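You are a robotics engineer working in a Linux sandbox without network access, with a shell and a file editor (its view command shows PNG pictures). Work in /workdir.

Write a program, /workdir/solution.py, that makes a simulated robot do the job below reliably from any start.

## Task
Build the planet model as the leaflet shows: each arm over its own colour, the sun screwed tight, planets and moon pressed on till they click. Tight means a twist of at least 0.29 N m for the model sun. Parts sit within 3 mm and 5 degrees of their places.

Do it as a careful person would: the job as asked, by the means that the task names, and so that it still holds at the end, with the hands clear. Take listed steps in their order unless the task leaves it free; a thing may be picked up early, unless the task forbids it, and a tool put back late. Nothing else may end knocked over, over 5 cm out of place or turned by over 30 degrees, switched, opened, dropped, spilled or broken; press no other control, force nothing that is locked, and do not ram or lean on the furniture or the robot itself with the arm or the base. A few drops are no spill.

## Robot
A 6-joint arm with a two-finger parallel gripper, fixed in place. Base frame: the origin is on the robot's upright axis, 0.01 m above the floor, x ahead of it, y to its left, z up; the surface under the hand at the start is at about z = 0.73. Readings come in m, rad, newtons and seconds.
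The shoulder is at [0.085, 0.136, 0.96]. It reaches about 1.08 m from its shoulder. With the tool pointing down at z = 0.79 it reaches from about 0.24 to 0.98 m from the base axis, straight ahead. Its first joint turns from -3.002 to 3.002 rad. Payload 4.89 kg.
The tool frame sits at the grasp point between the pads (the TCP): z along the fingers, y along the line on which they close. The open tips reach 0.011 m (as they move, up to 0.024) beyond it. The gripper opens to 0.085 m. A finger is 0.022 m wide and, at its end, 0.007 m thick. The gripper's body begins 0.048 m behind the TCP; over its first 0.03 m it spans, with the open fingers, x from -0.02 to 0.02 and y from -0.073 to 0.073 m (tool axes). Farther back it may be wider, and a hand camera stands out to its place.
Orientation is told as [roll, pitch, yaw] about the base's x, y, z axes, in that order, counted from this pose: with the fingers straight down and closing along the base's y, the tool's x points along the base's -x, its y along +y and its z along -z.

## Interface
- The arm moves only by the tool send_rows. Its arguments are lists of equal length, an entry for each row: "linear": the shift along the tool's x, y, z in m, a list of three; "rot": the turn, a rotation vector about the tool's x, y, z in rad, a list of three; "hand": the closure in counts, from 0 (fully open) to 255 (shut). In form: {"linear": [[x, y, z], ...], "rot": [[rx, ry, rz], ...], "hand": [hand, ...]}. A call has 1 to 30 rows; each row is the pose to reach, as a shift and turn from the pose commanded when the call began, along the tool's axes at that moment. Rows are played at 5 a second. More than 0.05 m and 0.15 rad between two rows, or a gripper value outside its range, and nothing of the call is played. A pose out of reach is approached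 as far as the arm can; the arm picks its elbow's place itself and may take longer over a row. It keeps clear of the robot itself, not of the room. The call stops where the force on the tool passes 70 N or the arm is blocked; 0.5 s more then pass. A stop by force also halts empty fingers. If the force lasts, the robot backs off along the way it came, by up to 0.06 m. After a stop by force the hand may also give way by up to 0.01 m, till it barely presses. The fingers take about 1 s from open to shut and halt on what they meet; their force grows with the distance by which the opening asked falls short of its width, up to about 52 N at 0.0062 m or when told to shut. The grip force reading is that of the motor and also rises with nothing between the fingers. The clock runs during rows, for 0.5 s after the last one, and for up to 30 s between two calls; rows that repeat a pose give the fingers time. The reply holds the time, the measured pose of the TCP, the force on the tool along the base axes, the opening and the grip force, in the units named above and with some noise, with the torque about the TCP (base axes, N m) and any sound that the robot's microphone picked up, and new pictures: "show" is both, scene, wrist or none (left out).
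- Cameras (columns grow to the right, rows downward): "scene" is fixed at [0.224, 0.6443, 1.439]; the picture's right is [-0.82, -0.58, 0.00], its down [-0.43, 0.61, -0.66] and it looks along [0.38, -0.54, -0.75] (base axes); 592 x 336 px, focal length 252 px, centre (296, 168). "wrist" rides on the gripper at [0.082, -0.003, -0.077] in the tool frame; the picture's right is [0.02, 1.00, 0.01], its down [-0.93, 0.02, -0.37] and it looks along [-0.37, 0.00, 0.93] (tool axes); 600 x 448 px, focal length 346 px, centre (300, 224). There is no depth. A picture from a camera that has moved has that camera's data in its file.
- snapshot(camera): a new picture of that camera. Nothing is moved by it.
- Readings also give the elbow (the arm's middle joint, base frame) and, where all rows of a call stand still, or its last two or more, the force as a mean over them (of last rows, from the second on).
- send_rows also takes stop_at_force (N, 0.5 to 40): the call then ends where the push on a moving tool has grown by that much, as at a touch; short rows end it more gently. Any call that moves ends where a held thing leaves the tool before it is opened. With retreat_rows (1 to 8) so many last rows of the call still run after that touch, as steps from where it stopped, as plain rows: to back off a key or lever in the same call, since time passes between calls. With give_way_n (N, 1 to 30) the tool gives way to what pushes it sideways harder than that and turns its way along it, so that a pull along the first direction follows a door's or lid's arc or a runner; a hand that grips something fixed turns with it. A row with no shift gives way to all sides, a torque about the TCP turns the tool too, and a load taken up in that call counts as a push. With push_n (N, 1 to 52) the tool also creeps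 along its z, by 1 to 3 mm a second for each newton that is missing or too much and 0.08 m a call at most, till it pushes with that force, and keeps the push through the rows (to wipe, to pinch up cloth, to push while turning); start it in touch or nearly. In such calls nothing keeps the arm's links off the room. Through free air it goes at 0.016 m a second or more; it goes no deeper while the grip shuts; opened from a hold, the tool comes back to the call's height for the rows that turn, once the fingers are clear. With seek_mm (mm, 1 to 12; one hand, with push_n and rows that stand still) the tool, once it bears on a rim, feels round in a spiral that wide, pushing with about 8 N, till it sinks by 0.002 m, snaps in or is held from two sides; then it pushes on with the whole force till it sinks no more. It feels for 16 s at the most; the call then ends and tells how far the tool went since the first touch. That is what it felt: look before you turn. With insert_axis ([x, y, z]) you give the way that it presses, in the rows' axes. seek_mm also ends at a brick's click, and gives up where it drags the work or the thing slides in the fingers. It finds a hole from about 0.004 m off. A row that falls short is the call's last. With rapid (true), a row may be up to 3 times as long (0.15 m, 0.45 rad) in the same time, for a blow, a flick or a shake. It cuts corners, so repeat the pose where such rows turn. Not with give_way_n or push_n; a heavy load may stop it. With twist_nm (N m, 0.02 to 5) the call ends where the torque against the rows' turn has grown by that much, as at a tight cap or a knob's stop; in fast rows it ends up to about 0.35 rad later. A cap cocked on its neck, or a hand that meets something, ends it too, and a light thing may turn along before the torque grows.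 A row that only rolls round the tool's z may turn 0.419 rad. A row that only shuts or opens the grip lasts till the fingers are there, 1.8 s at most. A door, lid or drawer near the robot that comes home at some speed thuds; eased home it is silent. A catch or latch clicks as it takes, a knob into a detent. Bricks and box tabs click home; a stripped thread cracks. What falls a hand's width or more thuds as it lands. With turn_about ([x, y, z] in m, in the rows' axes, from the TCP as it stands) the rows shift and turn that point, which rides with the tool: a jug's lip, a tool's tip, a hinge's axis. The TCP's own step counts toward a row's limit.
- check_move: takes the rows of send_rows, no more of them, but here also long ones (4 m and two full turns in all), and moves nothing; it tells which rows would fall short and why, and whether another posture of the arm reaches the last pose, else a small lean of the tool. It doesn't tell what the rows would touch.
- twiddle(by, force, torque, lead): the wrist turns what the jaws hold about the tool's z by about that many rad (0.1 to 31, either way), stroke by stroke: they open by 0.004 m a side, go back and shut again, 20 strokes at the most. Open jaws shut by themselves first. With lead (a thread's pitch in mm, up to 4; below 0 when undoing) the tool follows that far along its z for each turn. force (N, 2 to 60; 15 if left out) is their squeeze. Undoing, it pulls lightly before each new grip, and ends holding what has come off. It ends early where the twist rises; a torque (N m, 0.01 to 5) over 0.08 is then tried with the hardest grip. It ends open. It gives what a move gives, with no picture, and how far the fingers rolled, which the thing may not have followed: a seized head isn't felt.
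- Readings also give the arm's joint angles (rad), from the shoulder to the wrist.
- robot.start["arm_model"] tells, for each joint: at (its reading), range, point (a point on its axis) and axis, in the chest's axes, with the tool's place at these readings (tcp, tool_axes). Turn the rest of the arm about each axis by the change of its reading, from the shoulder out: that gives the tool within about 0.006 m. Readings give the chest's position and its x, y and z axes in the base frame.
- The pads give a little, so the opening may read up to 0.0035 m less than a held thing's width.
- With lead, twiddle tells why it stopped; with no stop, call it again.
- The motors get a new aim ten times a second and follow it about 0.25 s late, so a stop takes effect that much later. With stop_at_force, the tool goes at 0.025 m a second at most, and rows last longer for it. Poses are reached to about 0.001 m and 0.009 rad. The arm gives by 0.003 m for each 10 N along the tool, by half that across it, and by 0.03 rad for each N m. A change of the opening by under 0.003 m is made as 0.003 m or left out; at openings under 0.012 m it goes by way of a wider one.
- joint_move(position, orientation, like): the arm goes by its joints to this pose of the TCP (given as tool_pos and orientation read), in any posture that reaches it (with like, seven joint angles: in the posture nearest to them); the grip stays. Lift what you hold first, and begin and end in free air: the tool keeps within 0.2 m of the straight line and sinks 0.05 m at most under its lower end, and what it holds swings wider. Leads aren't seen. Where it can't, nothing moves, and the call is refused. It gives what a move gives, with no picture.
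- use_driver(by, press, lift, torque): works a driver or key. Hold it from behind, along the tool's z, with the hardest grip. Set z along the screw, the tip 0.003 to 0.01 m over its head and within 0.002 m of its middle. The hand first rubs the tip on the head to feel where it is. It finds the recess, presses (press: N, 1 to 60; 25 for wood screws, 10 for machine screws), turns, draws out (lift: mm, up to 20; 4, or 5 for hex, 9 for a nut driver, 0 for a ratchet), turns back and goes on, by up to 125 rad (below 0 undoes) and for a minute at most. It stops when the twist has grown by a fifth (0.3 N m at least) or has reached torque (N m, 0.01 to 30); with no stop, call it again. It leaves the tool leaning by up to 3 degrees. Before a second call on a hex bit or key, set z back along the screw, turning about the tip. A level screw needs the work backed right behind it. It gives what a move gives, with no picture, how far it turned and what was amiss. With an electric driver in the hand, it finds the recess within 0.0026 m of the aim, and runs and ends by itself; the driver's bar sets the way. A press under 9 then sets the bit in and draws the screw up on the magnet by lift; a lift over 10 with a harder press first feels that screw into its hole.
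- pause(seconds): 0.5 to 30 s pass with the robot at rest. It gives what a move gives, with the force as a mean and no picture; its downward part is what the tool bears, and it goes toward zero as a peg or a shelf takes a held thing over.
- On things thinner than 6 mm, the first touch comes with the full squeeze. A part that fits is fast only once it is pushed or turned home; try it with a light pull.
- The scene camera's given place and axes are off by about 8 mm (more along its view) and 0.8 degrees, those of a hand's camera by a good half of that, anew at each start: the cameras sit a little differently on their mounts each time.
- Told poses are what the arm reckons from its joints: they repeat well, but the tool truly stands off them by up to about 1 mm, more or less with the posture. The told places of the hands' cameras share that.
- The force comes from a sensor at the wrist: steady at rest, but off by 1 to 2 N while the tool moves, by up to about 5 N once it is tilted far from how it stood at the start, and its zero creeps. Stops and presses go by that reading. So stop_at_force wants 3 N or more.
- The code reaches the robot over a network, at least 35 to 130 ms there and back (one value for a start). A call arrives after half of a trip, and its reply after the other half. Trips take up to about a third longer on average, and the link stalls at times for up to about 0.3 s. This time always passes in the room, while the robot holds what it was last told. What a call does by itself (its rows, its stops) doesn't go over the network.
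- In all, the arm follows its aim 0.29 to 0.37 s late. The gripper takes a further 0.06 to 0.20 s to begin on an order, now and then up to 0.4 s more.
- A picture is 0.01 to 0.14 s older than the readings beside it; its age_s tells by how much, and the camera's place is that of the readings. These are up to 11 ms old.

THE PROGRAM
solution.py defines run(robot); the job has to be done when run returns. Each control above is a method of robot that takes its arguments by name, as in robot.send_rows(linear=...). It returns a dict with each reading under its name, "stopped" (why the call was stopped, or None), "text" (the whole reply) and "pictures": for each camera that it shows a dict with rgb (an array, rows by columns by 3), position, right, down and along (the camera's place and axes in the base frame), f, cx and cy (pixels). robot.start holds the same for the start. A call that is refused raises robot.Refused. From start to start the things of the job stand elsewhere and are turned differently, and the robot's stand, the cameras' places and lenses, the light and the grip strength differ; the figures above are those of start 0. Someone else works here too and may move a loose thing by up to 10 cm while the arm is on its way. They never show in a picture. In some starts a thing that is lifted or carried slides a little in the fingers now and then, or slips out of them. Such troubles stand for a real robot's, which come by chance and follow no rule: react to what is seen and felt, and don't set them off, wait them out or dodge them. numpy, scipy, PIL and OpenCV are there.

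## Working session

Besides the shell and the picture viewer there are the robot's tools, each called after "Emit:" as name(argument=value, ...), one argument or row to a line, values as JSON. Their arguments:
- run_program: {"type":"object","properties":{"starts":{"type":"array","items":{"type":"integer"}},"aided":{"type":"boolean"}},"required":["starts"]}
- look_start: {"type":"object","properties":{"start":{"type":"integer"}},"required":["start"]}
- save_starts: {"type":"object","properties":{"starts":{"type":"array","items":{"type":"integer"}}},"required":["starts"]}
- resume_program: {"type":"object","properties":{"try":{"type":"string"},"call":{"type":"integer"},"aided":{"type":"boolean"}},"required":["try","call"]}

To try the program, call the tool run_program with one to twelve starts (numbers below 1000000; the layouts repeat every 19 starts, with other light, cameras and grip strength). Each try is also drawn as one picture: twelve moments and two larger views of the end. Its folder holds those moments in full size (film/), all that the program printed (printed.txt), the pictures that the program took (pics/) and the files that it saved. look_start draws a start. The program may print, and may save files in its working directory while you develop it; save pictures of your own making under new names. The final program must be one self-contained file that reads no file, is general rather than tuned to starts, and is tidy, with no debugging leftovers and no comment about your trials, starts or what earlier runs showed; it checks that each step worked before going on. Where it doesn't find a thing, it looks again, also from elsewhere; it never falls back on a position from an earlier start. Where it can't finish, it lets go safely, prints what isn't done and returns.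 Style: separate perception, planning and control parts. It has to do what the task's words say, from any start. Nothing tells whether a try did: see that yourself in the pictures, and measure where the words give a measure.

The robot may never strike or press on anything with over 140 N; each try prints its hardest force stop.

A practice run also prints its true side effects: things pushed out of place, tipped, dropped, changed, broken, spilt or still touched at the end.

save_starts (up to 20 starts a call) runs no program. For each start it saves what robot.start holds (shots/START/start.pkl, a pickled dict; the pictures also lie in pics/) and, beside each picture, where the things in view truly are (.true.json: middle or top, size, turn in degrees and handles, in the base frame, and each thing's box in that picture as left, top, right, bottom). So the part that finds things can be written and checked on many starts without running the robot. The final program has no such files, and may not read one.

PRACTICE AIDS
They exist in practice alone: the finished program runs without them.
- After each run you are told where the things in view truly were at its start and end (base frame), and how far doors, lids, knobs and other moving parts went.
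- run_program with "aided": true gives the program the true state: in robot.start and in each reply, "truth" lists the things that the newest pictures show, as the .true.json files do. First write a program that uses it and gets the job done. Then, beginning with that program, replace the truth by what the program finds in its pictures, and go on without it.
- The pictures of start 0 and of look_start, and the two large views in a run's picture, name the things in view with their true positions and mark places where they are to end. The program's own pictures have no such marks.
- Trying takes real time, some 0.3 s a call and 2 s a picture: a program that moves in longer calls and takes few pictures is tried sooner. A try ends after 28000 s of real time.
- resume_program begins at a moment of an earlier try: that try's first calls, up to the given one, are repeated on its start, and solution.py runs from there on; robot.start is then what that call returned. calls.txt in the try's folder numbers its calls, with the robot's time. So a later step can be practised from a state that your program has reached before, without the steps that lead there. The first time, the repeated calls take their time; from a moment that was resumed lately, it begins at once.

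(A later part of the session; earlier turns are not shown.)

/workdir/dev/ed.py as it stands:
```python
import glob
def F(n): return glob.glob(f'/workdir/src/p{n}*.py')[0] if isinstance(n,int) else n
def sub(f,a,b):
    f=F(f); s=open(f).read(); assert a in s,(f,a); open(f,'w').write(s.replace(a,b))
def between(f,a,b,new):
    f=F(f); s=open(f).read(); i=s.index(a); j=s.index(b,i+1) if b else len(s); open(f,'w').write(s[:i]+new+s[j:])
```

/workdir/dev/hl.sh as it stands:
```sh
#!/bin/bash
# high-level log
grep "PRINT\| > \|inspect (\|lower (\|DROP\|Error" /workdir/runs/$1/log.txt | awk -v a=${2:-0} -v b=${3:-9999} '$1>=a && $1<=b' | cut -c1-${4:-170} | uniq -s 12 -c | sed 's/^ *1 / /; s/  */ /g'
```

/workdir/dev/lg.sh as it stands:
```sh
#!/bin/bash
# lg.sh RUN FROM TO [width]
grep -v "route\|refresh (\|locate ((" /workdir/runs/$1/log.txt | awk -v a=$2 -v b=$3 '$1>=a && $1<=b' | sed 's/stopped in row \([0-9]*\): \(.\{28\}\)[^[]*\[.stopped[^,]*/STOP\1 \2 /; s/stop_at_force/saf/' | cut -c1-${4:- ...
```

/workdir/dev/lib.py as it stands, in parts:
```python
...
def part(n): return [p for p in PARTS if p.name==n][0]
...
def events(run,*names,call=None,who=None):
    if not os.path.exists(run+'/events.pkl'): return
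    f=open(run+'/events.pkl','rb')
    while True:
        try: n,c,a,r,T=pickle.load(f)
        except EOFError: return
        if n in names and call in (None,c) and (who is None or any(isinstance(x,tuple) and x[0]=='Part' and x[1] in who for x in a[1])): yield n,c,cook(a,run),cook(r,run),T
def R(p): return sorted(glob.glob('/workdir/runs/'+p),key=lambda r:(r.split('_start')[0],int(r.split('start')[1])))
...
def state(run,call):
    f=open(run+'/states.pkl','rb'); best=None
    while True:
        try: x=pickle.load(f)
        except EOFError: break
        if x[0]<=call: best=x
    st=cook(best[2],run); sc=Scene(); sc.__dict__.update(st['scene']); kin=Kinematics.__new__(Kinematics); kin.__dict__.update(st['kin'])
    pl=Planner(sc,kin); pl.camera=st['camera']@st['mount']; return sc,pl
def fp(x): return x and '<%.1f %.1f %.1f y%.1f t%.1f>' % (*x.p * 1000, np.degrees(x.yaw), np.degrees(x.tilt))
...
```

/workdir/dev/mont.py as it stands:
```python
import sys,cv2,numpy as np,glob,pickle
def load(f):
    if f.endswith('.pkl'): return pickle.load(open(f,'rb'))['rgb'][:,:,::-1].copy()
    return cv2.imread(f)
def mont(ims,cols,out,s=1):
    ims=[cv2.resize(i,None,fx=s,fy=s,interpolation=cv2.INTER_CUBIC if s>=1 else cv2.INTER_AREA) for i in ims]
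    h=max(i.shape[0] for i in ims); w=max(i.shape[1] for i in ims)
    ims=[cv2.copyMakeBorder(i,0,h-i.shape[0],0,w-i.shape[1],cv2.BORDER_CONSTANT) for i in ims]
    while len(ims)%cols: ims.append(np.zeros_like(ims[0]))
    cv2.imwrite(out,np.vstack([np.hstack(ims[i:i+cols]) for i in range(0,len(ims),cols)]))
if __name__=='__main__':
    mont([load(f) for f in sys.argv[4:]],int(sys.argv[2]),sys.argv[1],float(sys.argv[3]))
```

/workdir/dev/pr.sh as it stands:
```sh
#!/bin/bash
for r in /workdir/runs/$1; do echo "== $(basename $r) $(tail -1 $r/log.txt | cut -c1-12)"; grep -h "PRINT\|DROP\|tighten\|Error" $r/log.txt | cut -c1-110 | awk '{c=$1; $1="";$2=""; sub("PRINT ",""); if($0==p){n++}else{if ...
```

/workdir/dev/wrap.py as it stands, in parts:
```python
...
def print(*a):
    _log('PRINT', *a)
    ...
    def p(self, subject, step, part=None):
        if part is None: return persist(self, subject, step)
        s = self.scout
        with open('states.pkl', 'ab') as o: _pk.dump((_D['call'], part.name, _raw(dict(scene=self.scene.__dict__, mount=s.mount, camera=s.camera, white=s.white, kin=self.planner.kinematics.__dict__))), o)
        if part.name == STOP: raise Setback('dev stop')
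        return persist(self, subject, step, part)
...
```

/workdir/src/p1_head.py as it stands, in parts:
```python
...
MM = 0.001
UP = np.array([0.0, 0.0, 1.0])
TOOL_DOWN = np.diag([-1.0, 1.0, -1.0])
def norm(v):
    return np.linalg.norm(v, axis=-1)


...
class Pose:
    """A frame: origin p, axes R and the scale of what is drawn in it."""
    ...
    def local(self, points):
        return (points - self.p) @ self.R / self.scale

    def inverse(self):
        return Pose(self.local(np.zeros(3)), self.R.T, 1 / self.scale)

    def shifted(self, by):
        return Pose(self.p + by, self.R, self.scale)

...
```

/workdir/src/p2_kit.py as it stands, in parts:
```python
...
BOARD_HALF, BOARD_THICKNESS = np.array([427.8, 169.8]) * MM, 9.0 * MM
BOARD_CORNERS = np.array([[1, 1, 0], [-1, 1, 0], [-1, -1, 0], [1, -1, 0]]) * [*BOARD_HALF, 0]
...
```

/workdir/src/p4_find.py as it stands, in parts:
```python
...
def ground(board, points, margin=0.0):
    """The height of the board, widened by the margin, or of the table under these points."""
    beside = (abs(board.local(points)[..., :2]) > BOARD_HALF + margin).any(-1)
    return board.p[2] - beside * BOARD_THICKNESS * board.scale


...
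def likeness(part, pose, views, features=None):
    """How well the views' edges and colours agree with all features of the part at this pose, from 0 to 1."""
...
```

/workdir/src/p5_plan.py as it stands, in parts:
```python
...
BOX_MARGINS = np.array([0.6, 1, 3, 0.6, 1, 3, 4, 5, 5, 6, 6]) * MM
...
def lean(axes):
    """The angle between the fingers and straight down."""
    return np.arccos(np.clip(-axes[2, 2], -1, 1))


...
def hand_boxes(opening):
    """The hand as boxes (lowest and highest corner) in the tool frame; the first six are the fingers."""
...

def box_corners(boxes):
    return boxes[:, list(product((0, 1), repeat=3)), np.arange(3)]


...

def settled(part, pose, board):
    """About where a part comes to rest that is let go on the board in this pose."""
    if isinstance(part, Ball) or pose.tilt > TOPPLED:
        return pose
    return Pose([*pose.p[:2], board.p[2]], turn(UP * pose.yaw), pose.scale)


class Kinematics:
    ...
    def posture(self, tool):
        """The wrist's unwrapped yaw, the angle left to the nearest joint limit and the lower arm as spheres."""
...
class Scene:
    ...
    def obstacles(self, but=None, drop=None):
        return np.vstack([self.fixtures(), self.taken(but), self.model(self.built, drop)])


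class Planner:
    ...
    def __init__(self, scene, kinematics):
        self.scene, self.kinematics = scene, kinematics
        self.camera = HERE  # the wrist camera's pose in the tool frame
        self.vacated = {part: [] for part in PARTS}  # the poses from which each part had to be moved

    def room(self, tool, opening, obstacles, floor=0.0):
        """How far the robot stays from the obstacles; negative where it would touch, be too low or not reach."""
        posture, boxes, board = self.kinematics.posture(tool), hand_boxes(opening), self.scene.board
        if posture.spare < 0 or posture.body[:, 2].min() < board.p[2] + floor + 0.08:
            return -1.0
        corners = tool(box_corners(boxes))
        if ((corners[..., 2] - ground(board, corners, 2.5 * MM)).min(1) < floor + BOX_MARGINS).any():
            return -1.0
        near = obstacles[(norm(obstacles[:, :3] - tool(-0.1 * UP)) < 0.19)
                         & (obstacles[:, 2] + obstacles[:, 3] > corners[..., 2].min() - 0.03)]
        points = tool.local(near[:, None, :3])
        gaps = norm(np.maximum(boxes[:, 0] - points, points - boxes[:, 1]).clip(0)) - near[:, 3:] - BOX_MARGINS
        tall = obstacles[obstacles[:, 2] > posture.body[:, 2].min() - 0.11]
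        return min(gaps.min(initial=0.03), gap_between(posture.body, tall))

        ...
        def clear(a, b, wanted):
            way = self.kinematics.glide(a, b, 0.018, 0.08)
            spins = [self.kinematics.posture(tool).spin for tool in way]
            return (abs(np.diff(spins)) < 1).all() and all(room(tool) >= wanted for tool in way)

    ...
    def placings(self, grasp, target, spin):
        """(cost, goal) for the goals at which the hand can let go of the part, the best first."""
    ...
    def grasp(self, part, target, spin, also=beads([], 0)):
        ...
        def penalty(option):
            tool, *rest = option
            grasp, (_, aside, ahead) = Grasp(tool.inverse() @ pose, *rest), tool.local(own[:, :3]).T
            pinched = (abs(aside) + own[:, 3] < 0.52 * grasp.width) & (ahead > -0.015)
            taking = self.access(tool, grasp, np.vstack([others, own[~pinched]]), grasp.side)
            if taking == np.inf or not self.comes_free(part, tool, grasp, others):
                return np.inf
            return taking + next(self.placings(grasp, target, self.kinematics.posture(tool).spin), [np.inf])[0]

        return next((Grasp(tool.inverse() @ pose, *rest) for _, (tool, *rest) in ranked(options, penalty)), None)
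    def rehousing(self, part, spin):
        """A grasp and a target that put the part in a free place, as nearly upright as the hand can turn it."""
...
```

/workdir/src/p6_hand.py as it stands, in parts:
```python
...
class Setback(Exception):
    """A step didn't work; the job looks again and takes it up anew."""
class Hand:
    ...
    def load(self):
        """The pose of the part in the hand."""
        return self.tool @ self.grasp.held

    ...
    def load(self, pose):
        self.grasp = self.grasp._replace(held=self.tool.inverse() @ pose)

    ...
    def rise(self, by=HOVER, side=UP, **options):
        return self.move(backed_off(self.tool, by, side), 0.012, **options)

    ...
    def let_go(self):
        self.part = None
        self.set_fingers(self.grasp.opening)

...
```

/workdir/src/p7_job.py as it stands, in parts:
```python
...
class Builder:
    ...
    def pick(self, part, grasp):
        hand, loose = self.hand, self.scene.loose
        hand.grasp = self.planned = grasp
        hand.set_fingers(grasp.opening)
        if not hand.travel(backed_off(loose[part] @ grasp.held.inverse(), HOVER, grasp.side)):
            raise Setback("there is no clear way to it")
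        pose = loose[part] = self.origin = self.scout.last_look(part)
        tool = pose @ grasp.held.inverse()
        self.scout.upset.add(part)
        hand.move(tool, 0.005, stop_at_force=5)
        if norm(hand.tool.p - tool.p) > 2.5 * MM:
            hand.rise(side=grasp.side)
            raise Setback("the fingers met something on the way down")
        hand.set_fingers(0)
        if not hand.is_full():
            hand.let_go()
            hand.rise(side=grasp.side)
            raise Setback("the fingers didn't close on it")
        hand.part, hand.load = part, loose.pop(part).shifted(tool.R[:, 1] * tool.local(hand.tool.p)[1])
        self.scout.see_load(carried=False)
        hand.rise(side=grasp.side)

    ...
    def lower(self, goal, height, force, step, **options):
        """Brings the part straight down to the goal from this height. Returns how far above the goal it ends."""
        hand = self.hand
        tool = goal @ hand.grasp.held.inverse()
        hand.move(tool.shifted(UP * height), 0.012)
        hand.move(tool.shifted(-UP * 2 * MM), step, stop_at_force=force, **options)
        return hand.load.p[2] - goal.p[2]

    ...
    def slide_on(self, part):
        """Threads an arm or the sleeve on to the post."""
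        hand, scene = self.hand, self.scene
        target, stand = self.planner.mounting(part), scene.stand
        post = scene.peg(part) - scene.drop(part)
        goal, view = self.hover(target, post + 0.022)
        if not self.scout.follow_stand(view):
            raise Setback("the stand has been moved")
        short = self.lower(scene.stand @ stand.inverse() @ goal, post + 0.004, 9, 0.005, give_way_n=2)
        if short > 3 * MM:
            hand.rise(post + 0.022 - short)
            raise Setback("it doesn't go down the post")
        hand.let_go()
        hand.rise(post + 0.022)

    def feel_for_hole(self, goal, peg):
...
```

```bash
cd /workdir && grep -n "def ground" -A12 src/p*; dev/lg.sh 032_start53 577 640 | cut -c1-220 | head -90
```

```text
src/p4_find.py:61:def ground(board, points, margin=0.0):
src/p4_find.py-62-    """The height of the board, widened by the margin, or of the table under these points."""
src/p4_find.py-63-    beside = (abs(board.local(points)[..., :2]) > BOARD_HALF + margin).any(-1)
src/p4_find.py-64-    return board.p[2] - beside * BOARD_THICKNESS * board.scale
src/p4_find.py-65-
src/p4_find.py-66-
src/p4_find.py-67-def first_poses(part, spot, view, board):
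src/p4_find.py-68-    """The ways in which the part could lie if the view shows it at this spot."""
src/p4_find.py-69-    ray = (spot - view.camera.p) / (spot - view.camera.p)[2]
src/p4_find.py-70-    for lift in (0, -BOARD_THICKNESS, BOARD_THICKNESS):
src/p4_find.py-71-        pose = Pose(spot + ray * lift - UP * part.face * board.scale, scale=board.scale)
src/p4_find.py-72-        if not isinstance(part, Sleeve):
src/p4_find.py-73-            yield pose
 577 1242.9     . 2 156 {'show': 'wrist'} [0.6252, 0.2436, 0.984] [0.622, 0.576, 2.503] F [0.4, -1.9, 0.5] T -0.01 w 0.0332  
 577 1242.9 track_stand (<617.0 224.6 743.6 y1.3 t0.0> v577) -> <616.5 224.8 743.6 y1.4 t0.0>  TRUE@577 [0.616, 0.225, 0.817] y46.0 t0 z[0.743, 0.89]
 577 1242.9 shows_mounted (Venus <618.0 161.6 869.7 y-88.6 t0.0> 0 v577) -> True  TRUE@577 [0.617, 0.162, 0.869] y80.0 t0 z[0.858, 0.879]
 577 1242.9 > install ( Earth)
 578 1246.7     . 15 156  [0.8721, -0.2119, 0.8095] [0.209, -0.352, 1.453] F [0.1, -0.7, 0.7] T 0.01 w 0.0332  
 579 1247.8     . 2 156 {'show': 'wrist'} [0.8721, -0.2117, 0.8095] [0.209, -0.353, 1.456] F [0.2, -0.6, 0.8] T 0.01 w 0.0332  
 580 1253.7     . 25 156  [0.8522, -0.1403, 0.8109] [-0.202, -0.632, -0.804] F [1.0, -1.5, 0.4] T 0.0 w 0.0332  
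 581 1254.8     . 2 156 {'show': 'wrist'} [0.8522, -0.1403, 0.811] [-0.205, -0.63, -0.801] F [1.1, -1.7, 0.6] T 0.01 w 0.0332  
 582 1258.6     . 15 156  [0.8149, -0.2141, 0.8136] [0.239, -0.653, 0.125] F [1.2, -0.2, 0.1] T 0.09 w 0.0332  
 583 1259.7     . 2 156 {'show': 'wrist'} [0.8149, -0.2147, 0.8135] [0.239, -0.653, 0.124] F [1.0, -0.6, 0.2] T 0.11 w 0.0332  
 583 1259.7 identify ( Earth (v579 v581 v583)) -> True  0.49
 583 1259.7 orient_ball (Earth <867.5 -195.7 745.5 y0.0 t0.0> (v579 v581 v583) <696.3 217.0 743.6 y-90.8 t0.0> True) -> (<867.5 -195.7 745.5 y-18.8 t89.5> [ 0.2939  0.9559 -0.0002])  TRUE@583 [0.867, 
 584 1265.0     . 20 156  [0.8645, -0.1227, 0.8222] [0.012, -0.658, -1.41] F [0.8, -1.6, 0.6] T -0.02 w 0.0332  
 585 1266.1     . 2 156 {'show': 'wrist'} [0.8645, -0.1228, 0.8223] [0.012, -0.658, -1.41] F [0.7, -1.7, 0.3] T -0.01 w 0.0332  
 585 1266.1 orient_ball (Earth <867.5 -195.5 745.3 y-18.8 t89.5> (v579 v581 v583 v585) <696.3 217.0 743.6 y-90.8 t0.0> True) -> (<867.5 -195.5 745.3 y-18.1 t89.7> None)  TRUE@585 [0.867, -0.195, 0.745
 585 1266.1 inspect ( Earth) -> <867.5 -195.5 745.3 y-18.1 t89.7>  TRUE@585 [0.867, -0.195, 0.745] y160.0 t90 z[0.73, 0.76]
 585 1266.1 > rehouse ( Earth)
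 585 1266.1 grasp ( Earth T60 -1.328) -> (<5.5 0.0 20.5 y99.0 t113.0> 0.02104 0.03304 [0. 0. 1.])  
 585 1266.1 > pick ( Earth (<5.5 0.0 20.5 y99.0 t113.0> 0.02104 0.03304 [0. 0. 1.]))
 586 1268.0     . 2 156  [0.8645, -0.1228, 0.8223] [0.012, -0.658, -1.41] F [0.8, -1.9, 0.5] T -0.01 w 0.0332  
 587 1270.5     . 9 156  [0.8674, -0.2084, 0.8046] [0.003, 0.417, -1.567] F [0.2, -0.8, 0.7] T 0.04 w 0.0332  
 588 1271.7     . 2 156 {'show': 'wrist'} [0.8674, -0.2083, 0.8048] [0.003, 0.417, -1.567] F [0.5, -0.6, 0.9] T 0.05 w 0.0332  
 588 1271.7 confirm (Earth <867.5 -195.5 745.3 y-18.1 t89.7> v588) -> <868.0 -195.9 745.3 y-18.1 t89.7>  TRUE@588 [0.867, -0.195, 0.745] y160.0 t90 z[0.73, 0.76]
 589 1274.2     . 9 156 {'saf': 5} [0.8678, -0.2095, 0.7673] [0.003, 0.417, -1.567] F [1.0, -1.7, 1.7] T 0.06 w 0.0332 STOP9 the force on the tool change , as far along as the tool got"]
 590 1275.8     . 4 156  [0.8676, -0.2093, 0.8097] [0.005, 0.417, -1.567] F [0.5, -0.6, -0.1] T 0.04 w 0.0332  
 590 1275.8 PRINT Earth: the fingers met something on the way down
 590 1275.8 > install ( Earth)
 591 1278.0     . 7 156  [0.8705, -0.1629, 0.8275] [0.04, -0.361, -1.487] F [0.6, -1.6, 0.4] T -0.01 w 0.0332  
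 592 1279.1     . 2 156 {'show': 'wrist'} [0.8705, -0.1627, 0.8271] [0.04, -0.361, -1.487] F [0.6, -1.7, 0.3] T 0.0 w 0.0332  
 593 1284.2     . 21 156  [0.8282, -0.2374, 0.8127] [0.456, -0.602, 0.251] F [1.0, -1.1, 0.0] T 0.15 w 0.0332  
 594 1285.3     . 2 156 {'show': 'wrist'} [0.8283, -0.2373, 0.8127] [0.456, -0.602, 0.251] F [1.2, -1.2, 0.3] T 0.17 w 0.0332  
 595 1289.5     . 17 156  [0.8705, -0.2123, 0.8101] [0.04, -0.363, 2.033] F [-0.1, -0.9, 0.8] T 0.0 w 0.0332  
 596 1290.6     . 2 156 {'show': 'wrist'} [0.8707, -0.2125, 0.8103] [0.039, -0.363, 2.035] F [0.0, -1.0, 0.9] T -0.01 w 0.0332  
 596 1290.6 identify ( Earth (v592 v594 v596)) -> True  0.51
 597 1292.9     . 7 156  [0.8813, -0.169, 0.8186] [0.468, 0.106, 2.304] F [0.1, -1.6, 0.7] T -0.05 w 0.0332  
 598 1294.0     . 2 156 {'show': 'wrist'} [0.8813, -0.1691, 0.8185] [0.468, 0.106, 2.304] F [0.0, -1.4, 0.9] T -0.06 w 0.0332  
 599 1299.7     . 24 156  [0.8032, -0.1583, 0.8198] [-0.203, -0.625, -0.103] F [1.4, -1.3, 0.1] T 0.06 w 0.0332  
 600 1300.8     . 2 156 {'show': 'wrist'} [0.8033, -0.1584, 0.8198] [-0.203, -0.625, -0.103] F [1.6, -1.2, 0.0] T 0.05 w 0.0332  
 600 1300.8 orient_ball (Earth <867.5 -195.7 745.5 y-18.1 t89.7> (v592 v594 v596 v598 v600) <696.3 217.0 743.6 y-90.8 t0.0> False) -> (<867.5 -195.7 745.5 y-17.5 t89.7> None)  TRUE@600 [0.867, -0.195,
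 600 1300.8 inspect ( Earth) -> <867.5 -195.7 745.5 y-17.5 t89.7>  TRUE@600 [0.867, -0.195, 0.745] y160.0 t90 z[0.73, 0.76]
 600 1300.8 > rehouse ( Earth)
 600 1300.8 grasp ( Earth T60 -0.154) -> (<5.5 0.0 20.5 y101.2 t107.5> 0.02104 0.03304 [0. 0. 1.])  
 600 1300.8 > pick ( Earth (<5.5 0.0 20.5 y101.2 t107.5> 0.02104 0.03304 [0. 0. 1.]))
 601 1302.7     . 2 156  [0.8032, -0.1584, 0.8198] [-0.203, -0.625, -0.103] F [1.6, -1.3, 0.0] T 0.05 w 0.0332  
 602 1306.9     . 17 156  [0.8679, -0.2064, 0.8052] [0.0, 0.316, -1.569] F [-0.3, -0.3, 0.8] T -0.01 w 0.0332  
 603 1308.0     . 2 156 {'show': 'wrist'} [0.8679, -0.2064, 0.8055] [0.0, 0.316, -1.568] F [-0.3, -0.3, 0.9] T -0.01 w 0.0332  
 603 1308.0 confirm (Earth <867.5 -195.7 745.5 y-17.5 t89.7> v603) -> <868.1 -195.8 745.5 y-17.5 t89.7>  TRUE@603 [0.867, -0.195, 0.745] y160.0 t90 z[0.73, 0.76]
 604 1310.7     . 9 156 {'saf': 5} [0.8681, -0.2067, 0.7678] [-0.002, 0.316, -1.569] F [0.0, -0.8, 1.8] T 0.02 w 0.0332 STOP9 the force on the tool change , as far along as the tool got"]
 605 1312.2     . 4 156  [0.8679, -0.2064, 0.8096] [0.0, 0.316, -1.567] F [0.4, -0.9, 0.0] T 0.03 w 0.0332  
 605 1312.2 PRINT Earth: the fingers met something on the way down
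 605 1312.2 > install ( Earth)
 606 1314.4     . 6 156  [0.8717, -0.1624, 0.8273] [0.04, -0.361, -1.503] F [0.6, -1.8, 0.5] T 0.0 w 0.0332  
 607 1315.5     . 2 156 {'show': 'wrist'} [0.8717, -0.1625, 0.8274] [0.04, -0.36, -1.503] F [0.4, -1.8, 0.4] T 0.01 w 0.0332  
 608 1320.5     . 21 156  [0.8286, -0.2366, 0.8121] [0.457, -0.602, 0.234] F [0.9, -0.7, 0.6] T 0.14 w 0.0332  
 609 1321.7     . 2 156 {'show': 'wrist'} [0.8286, -0.2366, 0.8121] [0.457, -0.602, 0.234] F [0.9, -0.6, 0.5] T 0.14 w 0.0332  
 610 1325.9     . 17 156  [0.8706, -0.2123, 0.8108] [0.04, -0.363, 2.011] F [-0.2, -1.2, 0.9] T -0.03 w 0.0332  
 611 1327.0     . 2 156 {'show': 'wrist'} [0.8704, -0.2125, 0.8104] [0.04, -0.363, 2.009] F [-0.1, -1.1, 0.6] T -0.02 w 0.0332  
 611 1327.0 identify ( Earth (v607 v609 v611)) -> True  0.54
 612 1329.3     . 7 156  [0.8816, -0.1698, 0.817] [0.464, 0.11, 2.279] F [0.5, -1.5, 1.0] T -0.07 w 0.0332  
 613 1330.4     . 2 156 {'show': 'wrist'} [0.8818, -0.17, 0.8175] [0.466, 0.11, 2.279] F [0.5, -1.3, 0.7] T -0.08 w 0.0332  
 614 1336.0     . 24 156  [0.8049, -0.1558, 0.8201] [-0.201, -0.63, -0.129] F [1.8, -1.6, 0.1] T 0.08 w 0.0332  
 615 1337.2     . 2 156 {'show': 'wrist'} [0.8049, -0.1559, 0.8201] [-0.203, -0.63, -0.127] F [1.7, -1.7, 0.2] T 0.1 w 0.0332  
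 615 1337.2 orient_ball (Earth <867.4 -195.8 745.5 y-17.5 t89.7> (v607 v609 v611 v613 v615) <696.3 217.0 743.6 y-90.8 t0.0> False) -> (<867.4 -195.8 745.5 y-18.4 t89.5> None)  TRUE@615 [0.867, -0.195,
 615 1337.2 inspect ( Earth) -> <867.4 -195.8 745.5 y-18.4 t89.5>  TRUE@615 [0.867, -0.195, 0.745] y160.0 t90 z[0.73, 0.76]
 615 1337.2 > rehouse ( Earth)
 615 1337.2 grasp ( Earth T60 -0.175) -> (<5.5 0.0 20.5 y101.7 t107.5> 0.02104 0.03304 [0. 0. 1.])  
 615 1337.2 > pick ( Earth (<5.5 0.0 20.5 y101.7 t107.5> 0.02104 0.03304 [0. 0. 1.]))
 616 1339.1     . 2 156  [0.8049, -0.1559, 0.8201] [-0.203, -0.63, -0.127] F [1.6, -1.6, 0.3] T 0.09 w 0.0332  
 617 1343.0     . 16 156  [0.868, -0.2071, 0.8044] [0.002, 0.32, -1.568] F [-0.2, -0.5, 0.5] T 0.0 w 0.0332  
 618 1344.2     . 2 156 {'show': 'wrist'} [0.8675, -0.2068, 0.8053] [0.003, 0.32, -1.568] F [-0.1, -0.4, 0.9] T 0.0 w 0.0332  
 618 1344.2 confirm (Earth <867.4 -195.8 745.5 y-18.4 t89.5> v618) -> <868.1 -195.9 745.5 y-18.4 t89.5>  TRUE@618 [0.867, -0.195, 0.745] y160.0 t90 z[0.73, 0.76]
 619 1346.8     . 9 156 {'saf': 5} [0.8681, -0.2079, 0.7673] [0.002, 0.32, -1.568] F [0.1, -0.7, 1.3] T 0.02 w 0.0332 STOP9 the force on the tool change , as far along as the tool got"]
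 620 1348.4     . 4 156  [0.8683, -0.2079, 0.8093] [0.003, 0.32, -1.568] F [0.1, -0.9, -0.2] T 0.02 w 0.0332  
 620 1348.4 PRINT Earth: the fingers met something on the way down
 620 1348.4 > install ( Earth)
 621 1351.8     . 13 156  [0.8486, -0.1418, 0.8124] [-0.204, -0.63, -0.738] F [0.5, -2.2, 0.4] T 0.07 w 0.0332  
 622 1352.9     . 2 156 {'show': 'wrist'} [0.8487, -0.1417, 0.8121] [-0.204, -0.63, -0.738] F [0.7, -2.0, 0.3] T 0.05 w 0.0332  
 623 1357.9     . 21 156  [0.829, -0.2366, 0.814] [0.014, -0.665, 0.943] F [0.7, -1.1, 0.2] T 0.13 w 0.0332  
 624 1359.1     . 2 156 {'show': 'wrist'} [0.829, -0.2367, 0.814] [0.014, -0.665, 0.941] F [0.7, -1.1, 0.3] T 0.12 w 0.0332  
 625 1365.9     . 30 156  [0.8621, -0.2102, 0.8115] [-0.091, 0.031, -2.633] F [-0.3, -1.5, 0.9] T 0.01 w 0.0332  
 626 1367.2     . 3 156  [0.8648, -0.2078, 0.8118] [-0.058, -0.049, -2.984] F [0.1, -1.6, 0.6] T 0.0 w 0.0332  
 627 1368.4     . 2 156 {'show': 'wrist'} [0.8648, -0.208, 0.8117] [-0.058, -0.047, -2.986] F [0.0, -1.3, 0.7] T 0.01 w 0.0332  
 627 1368.4 identify ( Earth (v622 v624 v627)) -> True  0.49
 628 1371.5     . 10 156  [0.8734, -0.1713, 0.8198] [0.204, -0.351, -2.11] F [0.7, -1.5, 1.0] T -0.03 w 0.0332  
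 629 1372.6     . 2 156 {'show': 'wrist'} [0.8733, -0.1713, 0.8197] [0.202, -0.351, -2.11] F [0.5, -1.5, 0.8] T -0.02 w 0.0332  
 630 1376.2     . 14 156  [0.85, -0.2285, 0.8141] [0.547, 0.207, -0.985] F [0.6, -0.9, 0.4] T 0.1 w 0.0332  
 631 1377.3     . 2 156 {'show': 'wrist'} [0.8501, -0.2285, 0.814] [0.547, 0.207, -0.985] F [0.9, -0.8, 0.3] T 0.11 w 0.0332  
 631 1377.3 orient_ball (Earth <867.6 -195.9 745.5 y0.0 t0.0> (v622 v624 v627 v629 v631) <696.3 217.0 743.6 y-90.8 t0.0> False) -> (<867.6 -195.9 745.5 y-20.3 t89.8> None)  TRUE@631 [0.867, -0.195, 0.
 631 1377.3 inspect ( Earth) -> <867.6 -195.9 745.5 y-20.3 t89.8>  TRUE@631 [0.867, -0.195, 0.745] y160.0 t90 z[0.73, 0.76]
 631 1377.3 > rehouse ( Earth)
```

```bash
cd /workdir/dev && cat > t_c53.py <<'E'
from lib import *
run=R('032_start53')[0]
sc,pl=state(run,585)
b=sc.board
print(fp(b),b.scale, b(BOARD_CORNERS))
tool=Pose([0.8678,-0.2095,0.7673],Rotation.from_euler('xyz',[0.003,0.417,-1.567]).as_matrix()@TOOL_DOWN)
c=tool(box_corners(hand_boxes(0.0332)))
for k in (0,3):
    print((b.local(c[k])*1000-np.array([*BOARD_HALF*1000,0])).round(1))
print(b.local(np.array([.868,-.1959,.7453]))*1000-np.array([*BOARD_HALF*1000,0]))
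E
python t_c53.py
```

```text
<696.3 217.0 743.6 y-90.8 t0.0> 0.983366656742881 [[ 0.8573 -0.206   0.7436]
 [ 0.8692  0.6352  0.7436]
 [ 0.5353  0.64    0.7436]
 [ 0.5234 -0.2013  0.7436]]
[[ 11.5  27.8  15.5]
 [  4.   27.7  -1.3]
 [ 11.3  35.9  15.5]
 [  3.9  35.8  -1.3]
 [ -9.   27.4  24.5]
 [-16.4  27.3   7.8]
 [ -9.1  35.6  24.5]
 [-16.5  35.5   7.8]]
[[ 12.2 -14.1  15.3]
 [  4.7 -14.2  -1.4]
 [ 12.   -6.   15.4]
 [  4.6  -6.   -1.4]
 [ -8.3 -14.5  24.4]
 [-15.7 -14.5   7.7]
 [ -8.4  -6.3  24.4]
 [-15.8  -6.4   7.7]]
[-10.4724  10.7584   1.7278]
```

```bash
cd /workdir && dev/pr.sh '032*' | cut -c1-200; grep -l "doesn't go down" runs/03*/log.txt; for r in $(grep -l "doesn't go down" runs/032*/log.txt); do grep -B6 -A1 "doesn't go down" $r | cut -c1-260; echo; done
```

```text
== 032_start44  706 1485.9 
98 teal arm: it doesn't go down the post; 123 teal arm: it slipped out of the fingers; 424 tighten () -> 0.4; 700 The model is built.
== 032_start45  675 1457.8 
358 tighten () -> 0.43; 669 The model is built.
== 032_start46  623 1320.9 
326 tighten () -> 0.39; 617 The model is built.
== 032_start47  673 1516.7 
339 tighten () -> 0.41; 667 The model is built.
== 032_start48  581 1230.0 
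324 tighten () -> 0.41; 575 The model is built.
== 032_start49  629 1381.1 
109 brown arm: it has been moved; 267 sleeve: it doesn't go down the post; 388 tighten () -> 0.51; 623 The model is built.
== 032_start50  561 1209.2 
323 tighten () -> 0.39; 555 The model is built.
== 032_start51  562 1153.9 
317 tighten () -> 0.4; 556 The model is built.
== 032_start52  882 1827.4 
359 tighten () -> 0.42; 633 Uranus: its hole doesn't find the pin; 876 The model is built.
== 032_start53  799 1702.6 
116 brown arm: it doesn't go down the post; 359 tighten () -> 0.4; 590 Earth: the fingers met something on the way down x6; 731 Mars: its hole doesn't find the pin; 793 Not fitted: Earth.
== 032_start54  883 1810.2 
188 green arm: it slipped out of the fingers; 327 green arm: it is nowhere to be seen; 645 tighten () -> 0.34; 877 The model is built.
== 032_start55  595 1230.7 
357 tighten () -> 0.46; 589 The model is built.
runs/032_start44/log.txt
runs/032_start49/log.txt
runs/032_start53/log.txt
  95  221.4 measure_held (teal arm <450.9 581.7 913.2 y79.5 t0.2> <450.6 581.7 939.3 y79.9 t179.4> v95 True) -> <450.9 581.7 912.7 y79.5 t1.3>  TRUE@95 [0.466, 0.658, 0.928] y79.0 t0 z[0.914, 0.943]
  95  221.4 track_stand (<450.9 582.4 739.3 y34.5 t0.0> v95) -> <451.2 582.4 739.3 y34.5 t0.0>  TRUE@95 [0.452, 0.582, 0.816] y35.0 t0 z[0.74, 0.891]
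  96  222.7     . 2 255  [0.4508, 0.5842, 0.9217] [0.012, -0.022, -1.747] F [0.6, -0.1, 0.9] T 0.01 w 0.0295  
  97  224.9     . 15 255 {'stop_at_force': 9, 'give_way_n': 2} [0.451, 0.5837, 0.8906] [0.011, -0.022, -1.74] F [0.0, 1.0, -1.0] T 0.19 w 0.0295 stopped in row 9: the force on the tool changed by as much as was aske ["stopped in row 9: the force on the tool ch
  97  224.9 lower ( <451.2 582.4 827.1 y79.5 t0.0> 0.068 9 0.005) -> 0.03695  end<451.2 583.2 864.0 y79.9 t0.2>
  98  226.6     . 5 255  [0.4507, 0.5836, 0.9409] [0.012, -0.023, -1.738] F [0.4, 0.0, -1.0] T -0.03 w 0.0295  
  98  226.6 PRINT teal arm: it doesn't go down the post
  98  226.6 > set_down ( T27)

 264  613.7 measure_held (sleeve <670.5 237.8 912.4 y48.0 t0.1> <670.2 238.1 937.4 y-112.4 t179.6> v264 True) -> <670.3 237.9 912.1 y46.3 t0.9>  TRUE@264 [0.67, 0.238, 0.921] y144.0 t2 z[0.912, 0.93]
 264  613.7 track_stand (<669.6 238.5 740.9 y3.0 t0.0> v264) -> <669.1 238.6 740.9 y3.0 t0.0>  TRUE@264 [0.669, 0.239, 0.815] y-42.0 t0 z[0.741, 0.89]
 265  615.1     . 2 255  [0.6678, 0.2396, 0.92] [-0.007, -0.016, 1.206] F [-0.2, -0.2, 0.4] T 0.02 w 0.0229  
 266  617.3     . 8 255 {'stop_at_force': 9, 'give_way_n': 2} [0.6687, 0.2388, 0.8932] [-0.009, -0.019, 1.202] F [0.1, 0.2, 2.1] T 0.0 w 0.0229 stopped in row 8: the force on the tool changed by as much as was aske ["stopped in row 8: the force on the tool cha
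 266  617.3 lower ( <669.1 238.6 859.4 y48.0 t0.0> 0.03519 9 0.005) -> 0.008453  end<669.1 239.0 867.9 y47.6 t0.2>
 267  618.8     . 4 255  [0.6686, 0.2388, 0.9377] [-0.011, -0.019, 1.195] F [0.1, -0.3, -1.0] T 0.0 w 0.0229  
 267  618.8 PRINT sleeve: it doesn't go down the post
 267  618.8 > set_down ( T61)

 113  260.9 measure_held (brown arm <615.7 222.8 912.5 y-45.0 t0.3> <616.4 223.2 936.1 y-35.1 t179.5> v113 True) -> <615.9 223.0 911.7 y-44.9 t1.6>  TRUE@113 [0.662, 0.177, 0.926] y-45.0 t1 z[0.912, 0.94]
 113  260.9 track_stand (<615.3 222.8 743.6 y0.1 t0.0> v113) -> <614.6 223.5 743.6 y0.2 t0.0>  TRUE@113 [0.614, 0.224, 0.817] y45.0 t0 z[0.743, 0.89]
 114  262.3     . 2 255  [0.6161, 0.2235, 0.9189] [-0.005, -0.028, 2.529] F [0.3, -1.2, 0.1] T 0.03 w 0.0279  
 115  264.4     . 15 255 {'stop_at_force': 9, 'give_way_n': 2} [0.6155, 0.2233, 0.8919] [-0.005, -0.028, 2.529] F [-1.8, -0.6, -1.5] T 0.02 w 0.0279 stopped in row 8: the force on the tool changed by as much as was aske ["stopped in row 8: the force on the too
 115  264.4 lower ( <614.6 223.5 826.9 y-44.8 t0.0> 0.068 9 0.005) -> 0.0406  end<614.5 223.4 867.5 y-44.9 t0.2>
 116  266.0     . 4 255  [0.615, 0.2231, 0.938] [-0.005, -0.028, 2.529] F [0.3, -0.9, -0.5] T 0.0 w 0.0279  
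 116  266.0 PRINT brown arm: it doesn't go down the post
 116  266.0 > set_down ( T46)
```

```bash
cd /workdir && cat > /tmp/e.py <<'E'
import sys; sys.path.insert(0,'/workdir/dev')
from ed import *
sub(5,'''def box_corners(boxes):
    return boxes[:, list(product((0, 1), repeat=3)), np.arange(3)]
''','''def box_points(boxes, count=2):
    """A grid of points through each box: its corners, unless more points to an edge are asked for."""
    shares = np.indices([count] * 3).reshape(3, -1).T / (count - 1)
    return boxes[:, :1] + shares * (boxes[:, 1:] - boxes[:, :1])
''')
sub(5,'''        corners = tool(box_corners(boxes))
        if ((corners[..., 2] - ground(board, corners, 2.5 * MM)).min(1) < floor + BOX_MARGINS).any():
            return -1.0
        near = obstacles[(norm(obstacles[:, :3] - tool(-0.1 * UP)) < 0.19)
                         & (obstacles[:, 2] + obstacles[:, 3] > corners[..., 2].min() - 0.03)]
''','''        bottoms = tool(box_points(boxes))[..., 2].min(1)
        low = bottoms < board.p[2] + floor + BOX_MARGINS
        for count in (2, 8) if low.any() else ():
            points = tool(box_points(boxes[low], count))
            if ((points[..., 2] - ground(board, points, 2.5 * MM)).min(1) < floor + BOX_MARGINS[low]).any():
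                return -1.0
        near = obstacles[(norm(obstacles[:, :3] - tool(-0.1 * UP)) < 0.19)
                         & (obstacles[:, 2] + obstacles[:, 3] > bottoms.min() - 0.03)]
''')
for f in (5,6,'/workdir/dev/lib.py'): sub(f,'box_corners','box_points')
sub(5,'''def settled(part''','''def likeness(a, b):
    """How much two tool poses put the fingers in the same place, from 0 to 1."""
    return (norm(a.p - b.p) < 0.03) * abs(np.diag(a.R.T @ b.R)).min() ** 12


def settled(part''')
sub(5,'''had to be moved
''','''had to be moved
        self.blocked = []  # tool poses on the way to which the fingers met something
''')
sub(5,'''            return taking + next(self.placings(grasp, target, self.kinematics.posture(tool).spin), [np.inf])[0]
''','''            placing = next(self.placings(grasp, target, self.kinematics.posture(tool).spin), [np.inf])[0]
            return taking + placing + sum(likeness(tool, other) for other in self.blocked)
''')
sub(7,'''        if norm(hand.tool.p - tool.p) > 2.5 * MM:
''','''        if norm(hand.tool.p - tool.p) > 2.5 * MM:
            self.planner.blocked.append(tool)
''')
sub(7,'''        short = self.lower(scene.stand @ stand.inverse() @ goal, post + 0.004, 9, 0.005, give_way_n=2)
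        if short > 3 * MM:
            hand.rise(post + 0.022 - short)
            raise Setback("it doesn't go down the post")
        hand.let_go()
        hand.rise(post + 0.022)
''','''        goal, short = scene.stand @ stand.inverse() @ goal, post + 0.004
        for _ in range(3):
            short = self.lower(goal, short, 9, 0.005, give_way_n=2)
            if short < 3 * MM:
                hand.let_go()
                hand.rise(post + 0.022)
                return
            goal = hand.load.shifted(-UP * short)
        hand.rise(post + 0.022 - short)
        raise Setback("it doesn't go down the post")
''')
E
python /tmp/e.py; grep -n box_corners -r src dev/*.py; cd dev; cat > t_c53.py <<'E'
from lib import *
run=R('032_start53')[0]
sc,pl=state(run,585)
E=part('Earth')
P=[r for n,c,a,r,T in events(run,'orient_ball',call=585)][0][0]
sc.loose[E]=P
for k in range(4):
    t=time.time()
    g,tg=pl.rehousing(E,-1.3); pl.vacated[E].clear()
    tool=P@g.held.inverse()
    print(fp(tool),np.degrees(lean(tool.R)),tool.R[:,1],g.opening,fp(tg.goals[0][1]),time.time()-t)
    pl.blocked.append(tool)
E
python t_c53.py
```

```text
dev/c1.py:3:    return View(c,mount,Pose(a.p,a.R)(box_corners(hand_boxes(a.w)[:6])))
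dev/e7.py:5:        lowest = np.min(carried[:, 2] - carried[:, 3], initial=tool(box_corners(hand_boxes(opening)))[..., 2].min())
dev/t_c53.py:7:c=tool(box_corners(hand_boxes(0.0332)))
<870.9 -195.5 766.3 y-180.0 t174.0> 5.9999999999999645 [ 0.  1. -0.] 0.03304404645429765 <644.6 -100.9 754.1 y-12.5 t72.2> 23.62889075279236
<870.8 -196.1 766.3 y170.0 t174.0> 5.9999999999999645 [0.1736 0.9848 0.    ] 0.03304404645429765 <644.6 -100.9 754.1 y-12.5 t72.2> 34.34597682952881
<866.4 -195.5 766.5 y-180.0 t162.0> 17.999999999999986 [ 0.  1. -0.] 0.02804404645429765 <644.6 -100.9 754.1 y-12.5 t72.2> 37.92890191078186
<870.8 -196.1 766.3 y170.0 t174.0> 5.9999999999999645 [0.1736 0.9848 0.    ] 0.03304404645429765 <644.6 -100.9 754.1 y-12.5 t72.2> 38.20241451263428
```

```bash
cd /workdir && dev/hl.sh 032_start54 170 420 230 | head -70
```

```text
 170 356.9 > install ( green arm)
 179 378.4 inspect ( green arm) -> <586.8 16.0 748.4 y-64.2 t0.4> 2.3s TRUE@179 [0.592, -0.022, 0.763] y-64.0 t0 z[0.749, 0.777]
 179 378.4 > pick ( green arm (<5.5 -0.0 24.3 y30.0 t180.0> 0.02907 0.04107 [0. 0. 1.]))
 188 398.4 PRINT green arm: it slipped out of the fingers
 188 398.4 > install ( green arm)
 327 653.0 PRINT green arm: it is nowhere to be seen
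 327 653.0 > install ( green arm)
 403 833.5 inspect ( green arm) -> <633.5 72.9 752.5 y-70.4 t14.7> 32.3s TRUE@403 [0.631, 0.036, 0.768] y-70.0 t15 z[0.742, 0.794]
 403 833.5 > rehouse ( green arm)
 403 833.5 > pick ( green arm (<-64.6 0.0 24.3 y-0.0 t180.0> 0.00969 0.02169 [0. 0. 1.]))
 413 883.9 > set_down ( T66)
 420 891.5 lower ( <614.2 34.7 748.9 y-69.6 t0.0> 0.006 3 0.0015) -> 0.006372 end<614.6 34.4 755.3 y-69.5 t0.1>
```

```bash
cd /workdir && dev/lg.sh 032_start54 185 404 | grep -v "  \. " | cut -c1-330 | head -50; cat dev/t_loc.py
```

```text
 185  393.5 measure_held (green arm <586.9 16.0 748.4 y-64.0 t0.4> <582.7 19.1 773.1 y-34.3 t179.8> v185 False) -> <586.8 16.4 748.4 y-64.1 t0.6>  TRUE@185 [0.592, -0.022, 0.763] y-64.0 t0 z[0.749, 0.
 188  398.4 PRINT green arm: it slipped out of the fingers
 188  398.4 > install ( green arm)
 191  401.7 track_stand (<677.8 184.3 748.9 y-1.5 t0.0> v191) -> <677.9 184.3 748.9 y-1.5 t0.0>  TRUE@191 [0.678, 0.185, 0.824] y178.0 t0 z[0.749, 0.9]
 191  401.7 shows_mounted (green arm <677.9 184.3 833.3 y178.5 t0.0> 0.00277 v191) -> False  TRUE@191 [0.631, 0.036, 0.768] y-70.0 t15 z[0.742, 0.794]
 193  405.1 track_stand (<677.9 184.3 748.9 y-1.5 t0.0> v193) -> <677.4 184.4 748.9 y-1.5 t0.0>  TRUE@193 [0.678, 0.185, 0.824] y178.0 t0 z[0.749, 0.9]
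 193  405.1 shows_mounted (green arm <677.4 184.4 833.3 y178.5 t0.0> 0.00277 v193) -> False  TRUE@193 [0.631, 0.036, 0.768] y-70.0 t15 z[0.742, 0.794]
 195  408.4 track_stand (<677.4 184.4 748.9 y-1.5 t0.0> v195) -> <677.6 184.6 748.9 y-1.5 t0.0>  TRUE@195 [0.678, 0.185, 0.824] y178.0 t0 z[0.749, 0.9]
 195  408.4 shows_mounted (green arm <677.6 184.6 833.3 y178.5 t0.0> 0.00277 v195) -> False  TRUE@195 [0.631, 0.036, 0.768] y-70.0 t15 z[0.742, 0.794]
 205  426.9 locate_on_peg (green arm <677.6 184.6 833.3 y178.5 t0.0> 0.06677 (v199 v201 v205)) -> None 2.3s TRUE@205 [0.631, 0.036, 0.768] y-70.0 t15 z[0.742, 0.794]
 327  653.0 PRINT green arm: it is nowhere to be seen
 327  653.0 > install ( green arm)
 330  672.4 track_stand (<677.6 184.6 748.9 y-1.5 t0.0> v330) -> <678.0 184.7 748.9 y-1.5 t0.0>  TRUE@330 [0.678, 0.185, 0.824] y178.0 t0 z[0.749, 0.9]
 330  672.4 shows_mounted (green arm <678.0 184.7 833.3 y178.5 t0.0> 0.00277 v330) -> False  TRUE@330 [0.631, 0.036, 0.768] y-70.0 t15 z[0.742, 0.794]
 332  675.8 track_stand (<678.0 184.7 748.9 y-1.5 t0.0> v332) -> <677.7 184.4 748.9 y-1.6 t0.0>  TRUE@332 [0.678, 0.185, 0.824] y178.0 t0 z[0.749, 0.9]
 332  675.8 shows_mounted (green arm <677.7 184.4 833.3 y178.4 t0.0> 0.00277 v332) -> False  TRUE@332 [0.631, 0.036, 0.768] y-70.0 t15 z[0.742, 0.794]
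 334  679.8 track_stand (<677.7 184.4 748.9 y-1.6 t0.0> v334) -> <677.7 184.4 748.9 y-1.6 t0.0>  TRUE@334 [0.678, 0.185, 0.824] y178.0 t0 z[0.749, 0.9]
 334  679.8 shows_mounted (green arm <677.7 184.4 833.3 y178.4 t0.0> 0.00277 v334) -> False  TRUE@334 [0.631, 0.036, 0.768] y-70.0 t15 z[0.742, 0.794]
 342  696.3 locate_on_peg (green arm <677.7 184.4 833.3 y178.4 t0.0> 0.06677 (v338 v340 v342)) -> None 2.4s TRUE@342 [0.631, 0.036, 0.768] y-70.0 t15 z[0.742, 0.794]
 403  833.5 identify ( green arm (v394 v396 v398 v403)) -> True  0.48
 403  833.5 inspect ( green arm) -> <633.5 72.9 752.5 y-70.4 t14.7> 32.3s TRUE@403 [0.631, 0.036, 0.768] y-70.0 t15 z[0.742, 0.794]
 403  833.5 grasp ( green arm T1 -2.727) -> None 10.9s 
 403  833.5 > rehouse ( green arm)
 403  833.5 grasp ( green arm T66 -2.727) -> (<-64.6 0.0 24.3 y-0.0 t180.0> 0.00969 0.02169 [0. 0. 1.]) 14.6s 
 403  833.5 > pick ( green arm (<-64.6 0.0 24.3 y-0.0 t180.0> 0.00969 0.02169 [0. 0. 1.]))
from lib import *
ims=[]
for spec in sys.argv[1:]:
    rn,call,name=spec.split(':'); k=part(name); run=R(rn)[0]
    calls=[int(l.split()[0]) for l in open(run+'/log.txt') if ' locate (' in l]
    n,c,a,r,T=next(events(run,'locate',call=min(x for x in calls if x>=int(call))))
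    parts,V,board,taken,*area=a; t=tru(T,k,board.scale); t0=time.time()
    C=sorted(candidates(k,V,board,taken,*(area[:2] or (None,.3))),key=lambda x:-x[1]); print(spec,c,len(V),t and (t['centre'],t['yaw'],t['tilt']),'%.1fs'%(time.time()-t0))
    seen=[]
    for p,s in C:
        if len(seen)<3 and all(norm(p.p-q.p)>.02 or p.R[:,2]@q.R[:,2]<.8 for q in seen): seen.append(p); print('  ',fp(p),'%.2f gap %.4f'%(s,gap_between(body_at(k,p),taken)))
    P=np.array(t['centre']) if t else C[0][0].p
    vs=sorted([v for v in V if np.isfinite(v.colours(P[None])).all()],key=lambda v:norm(v.camera.p-P))
    for v in (vs*2)[:2]: ims.append(label(crop(v,P,140,1,[(k,C[0][0] if C else None)]),spec[-16:]+' %d'%v.call))
mont(ims,4,'/workdir/tmp/m.png')
```

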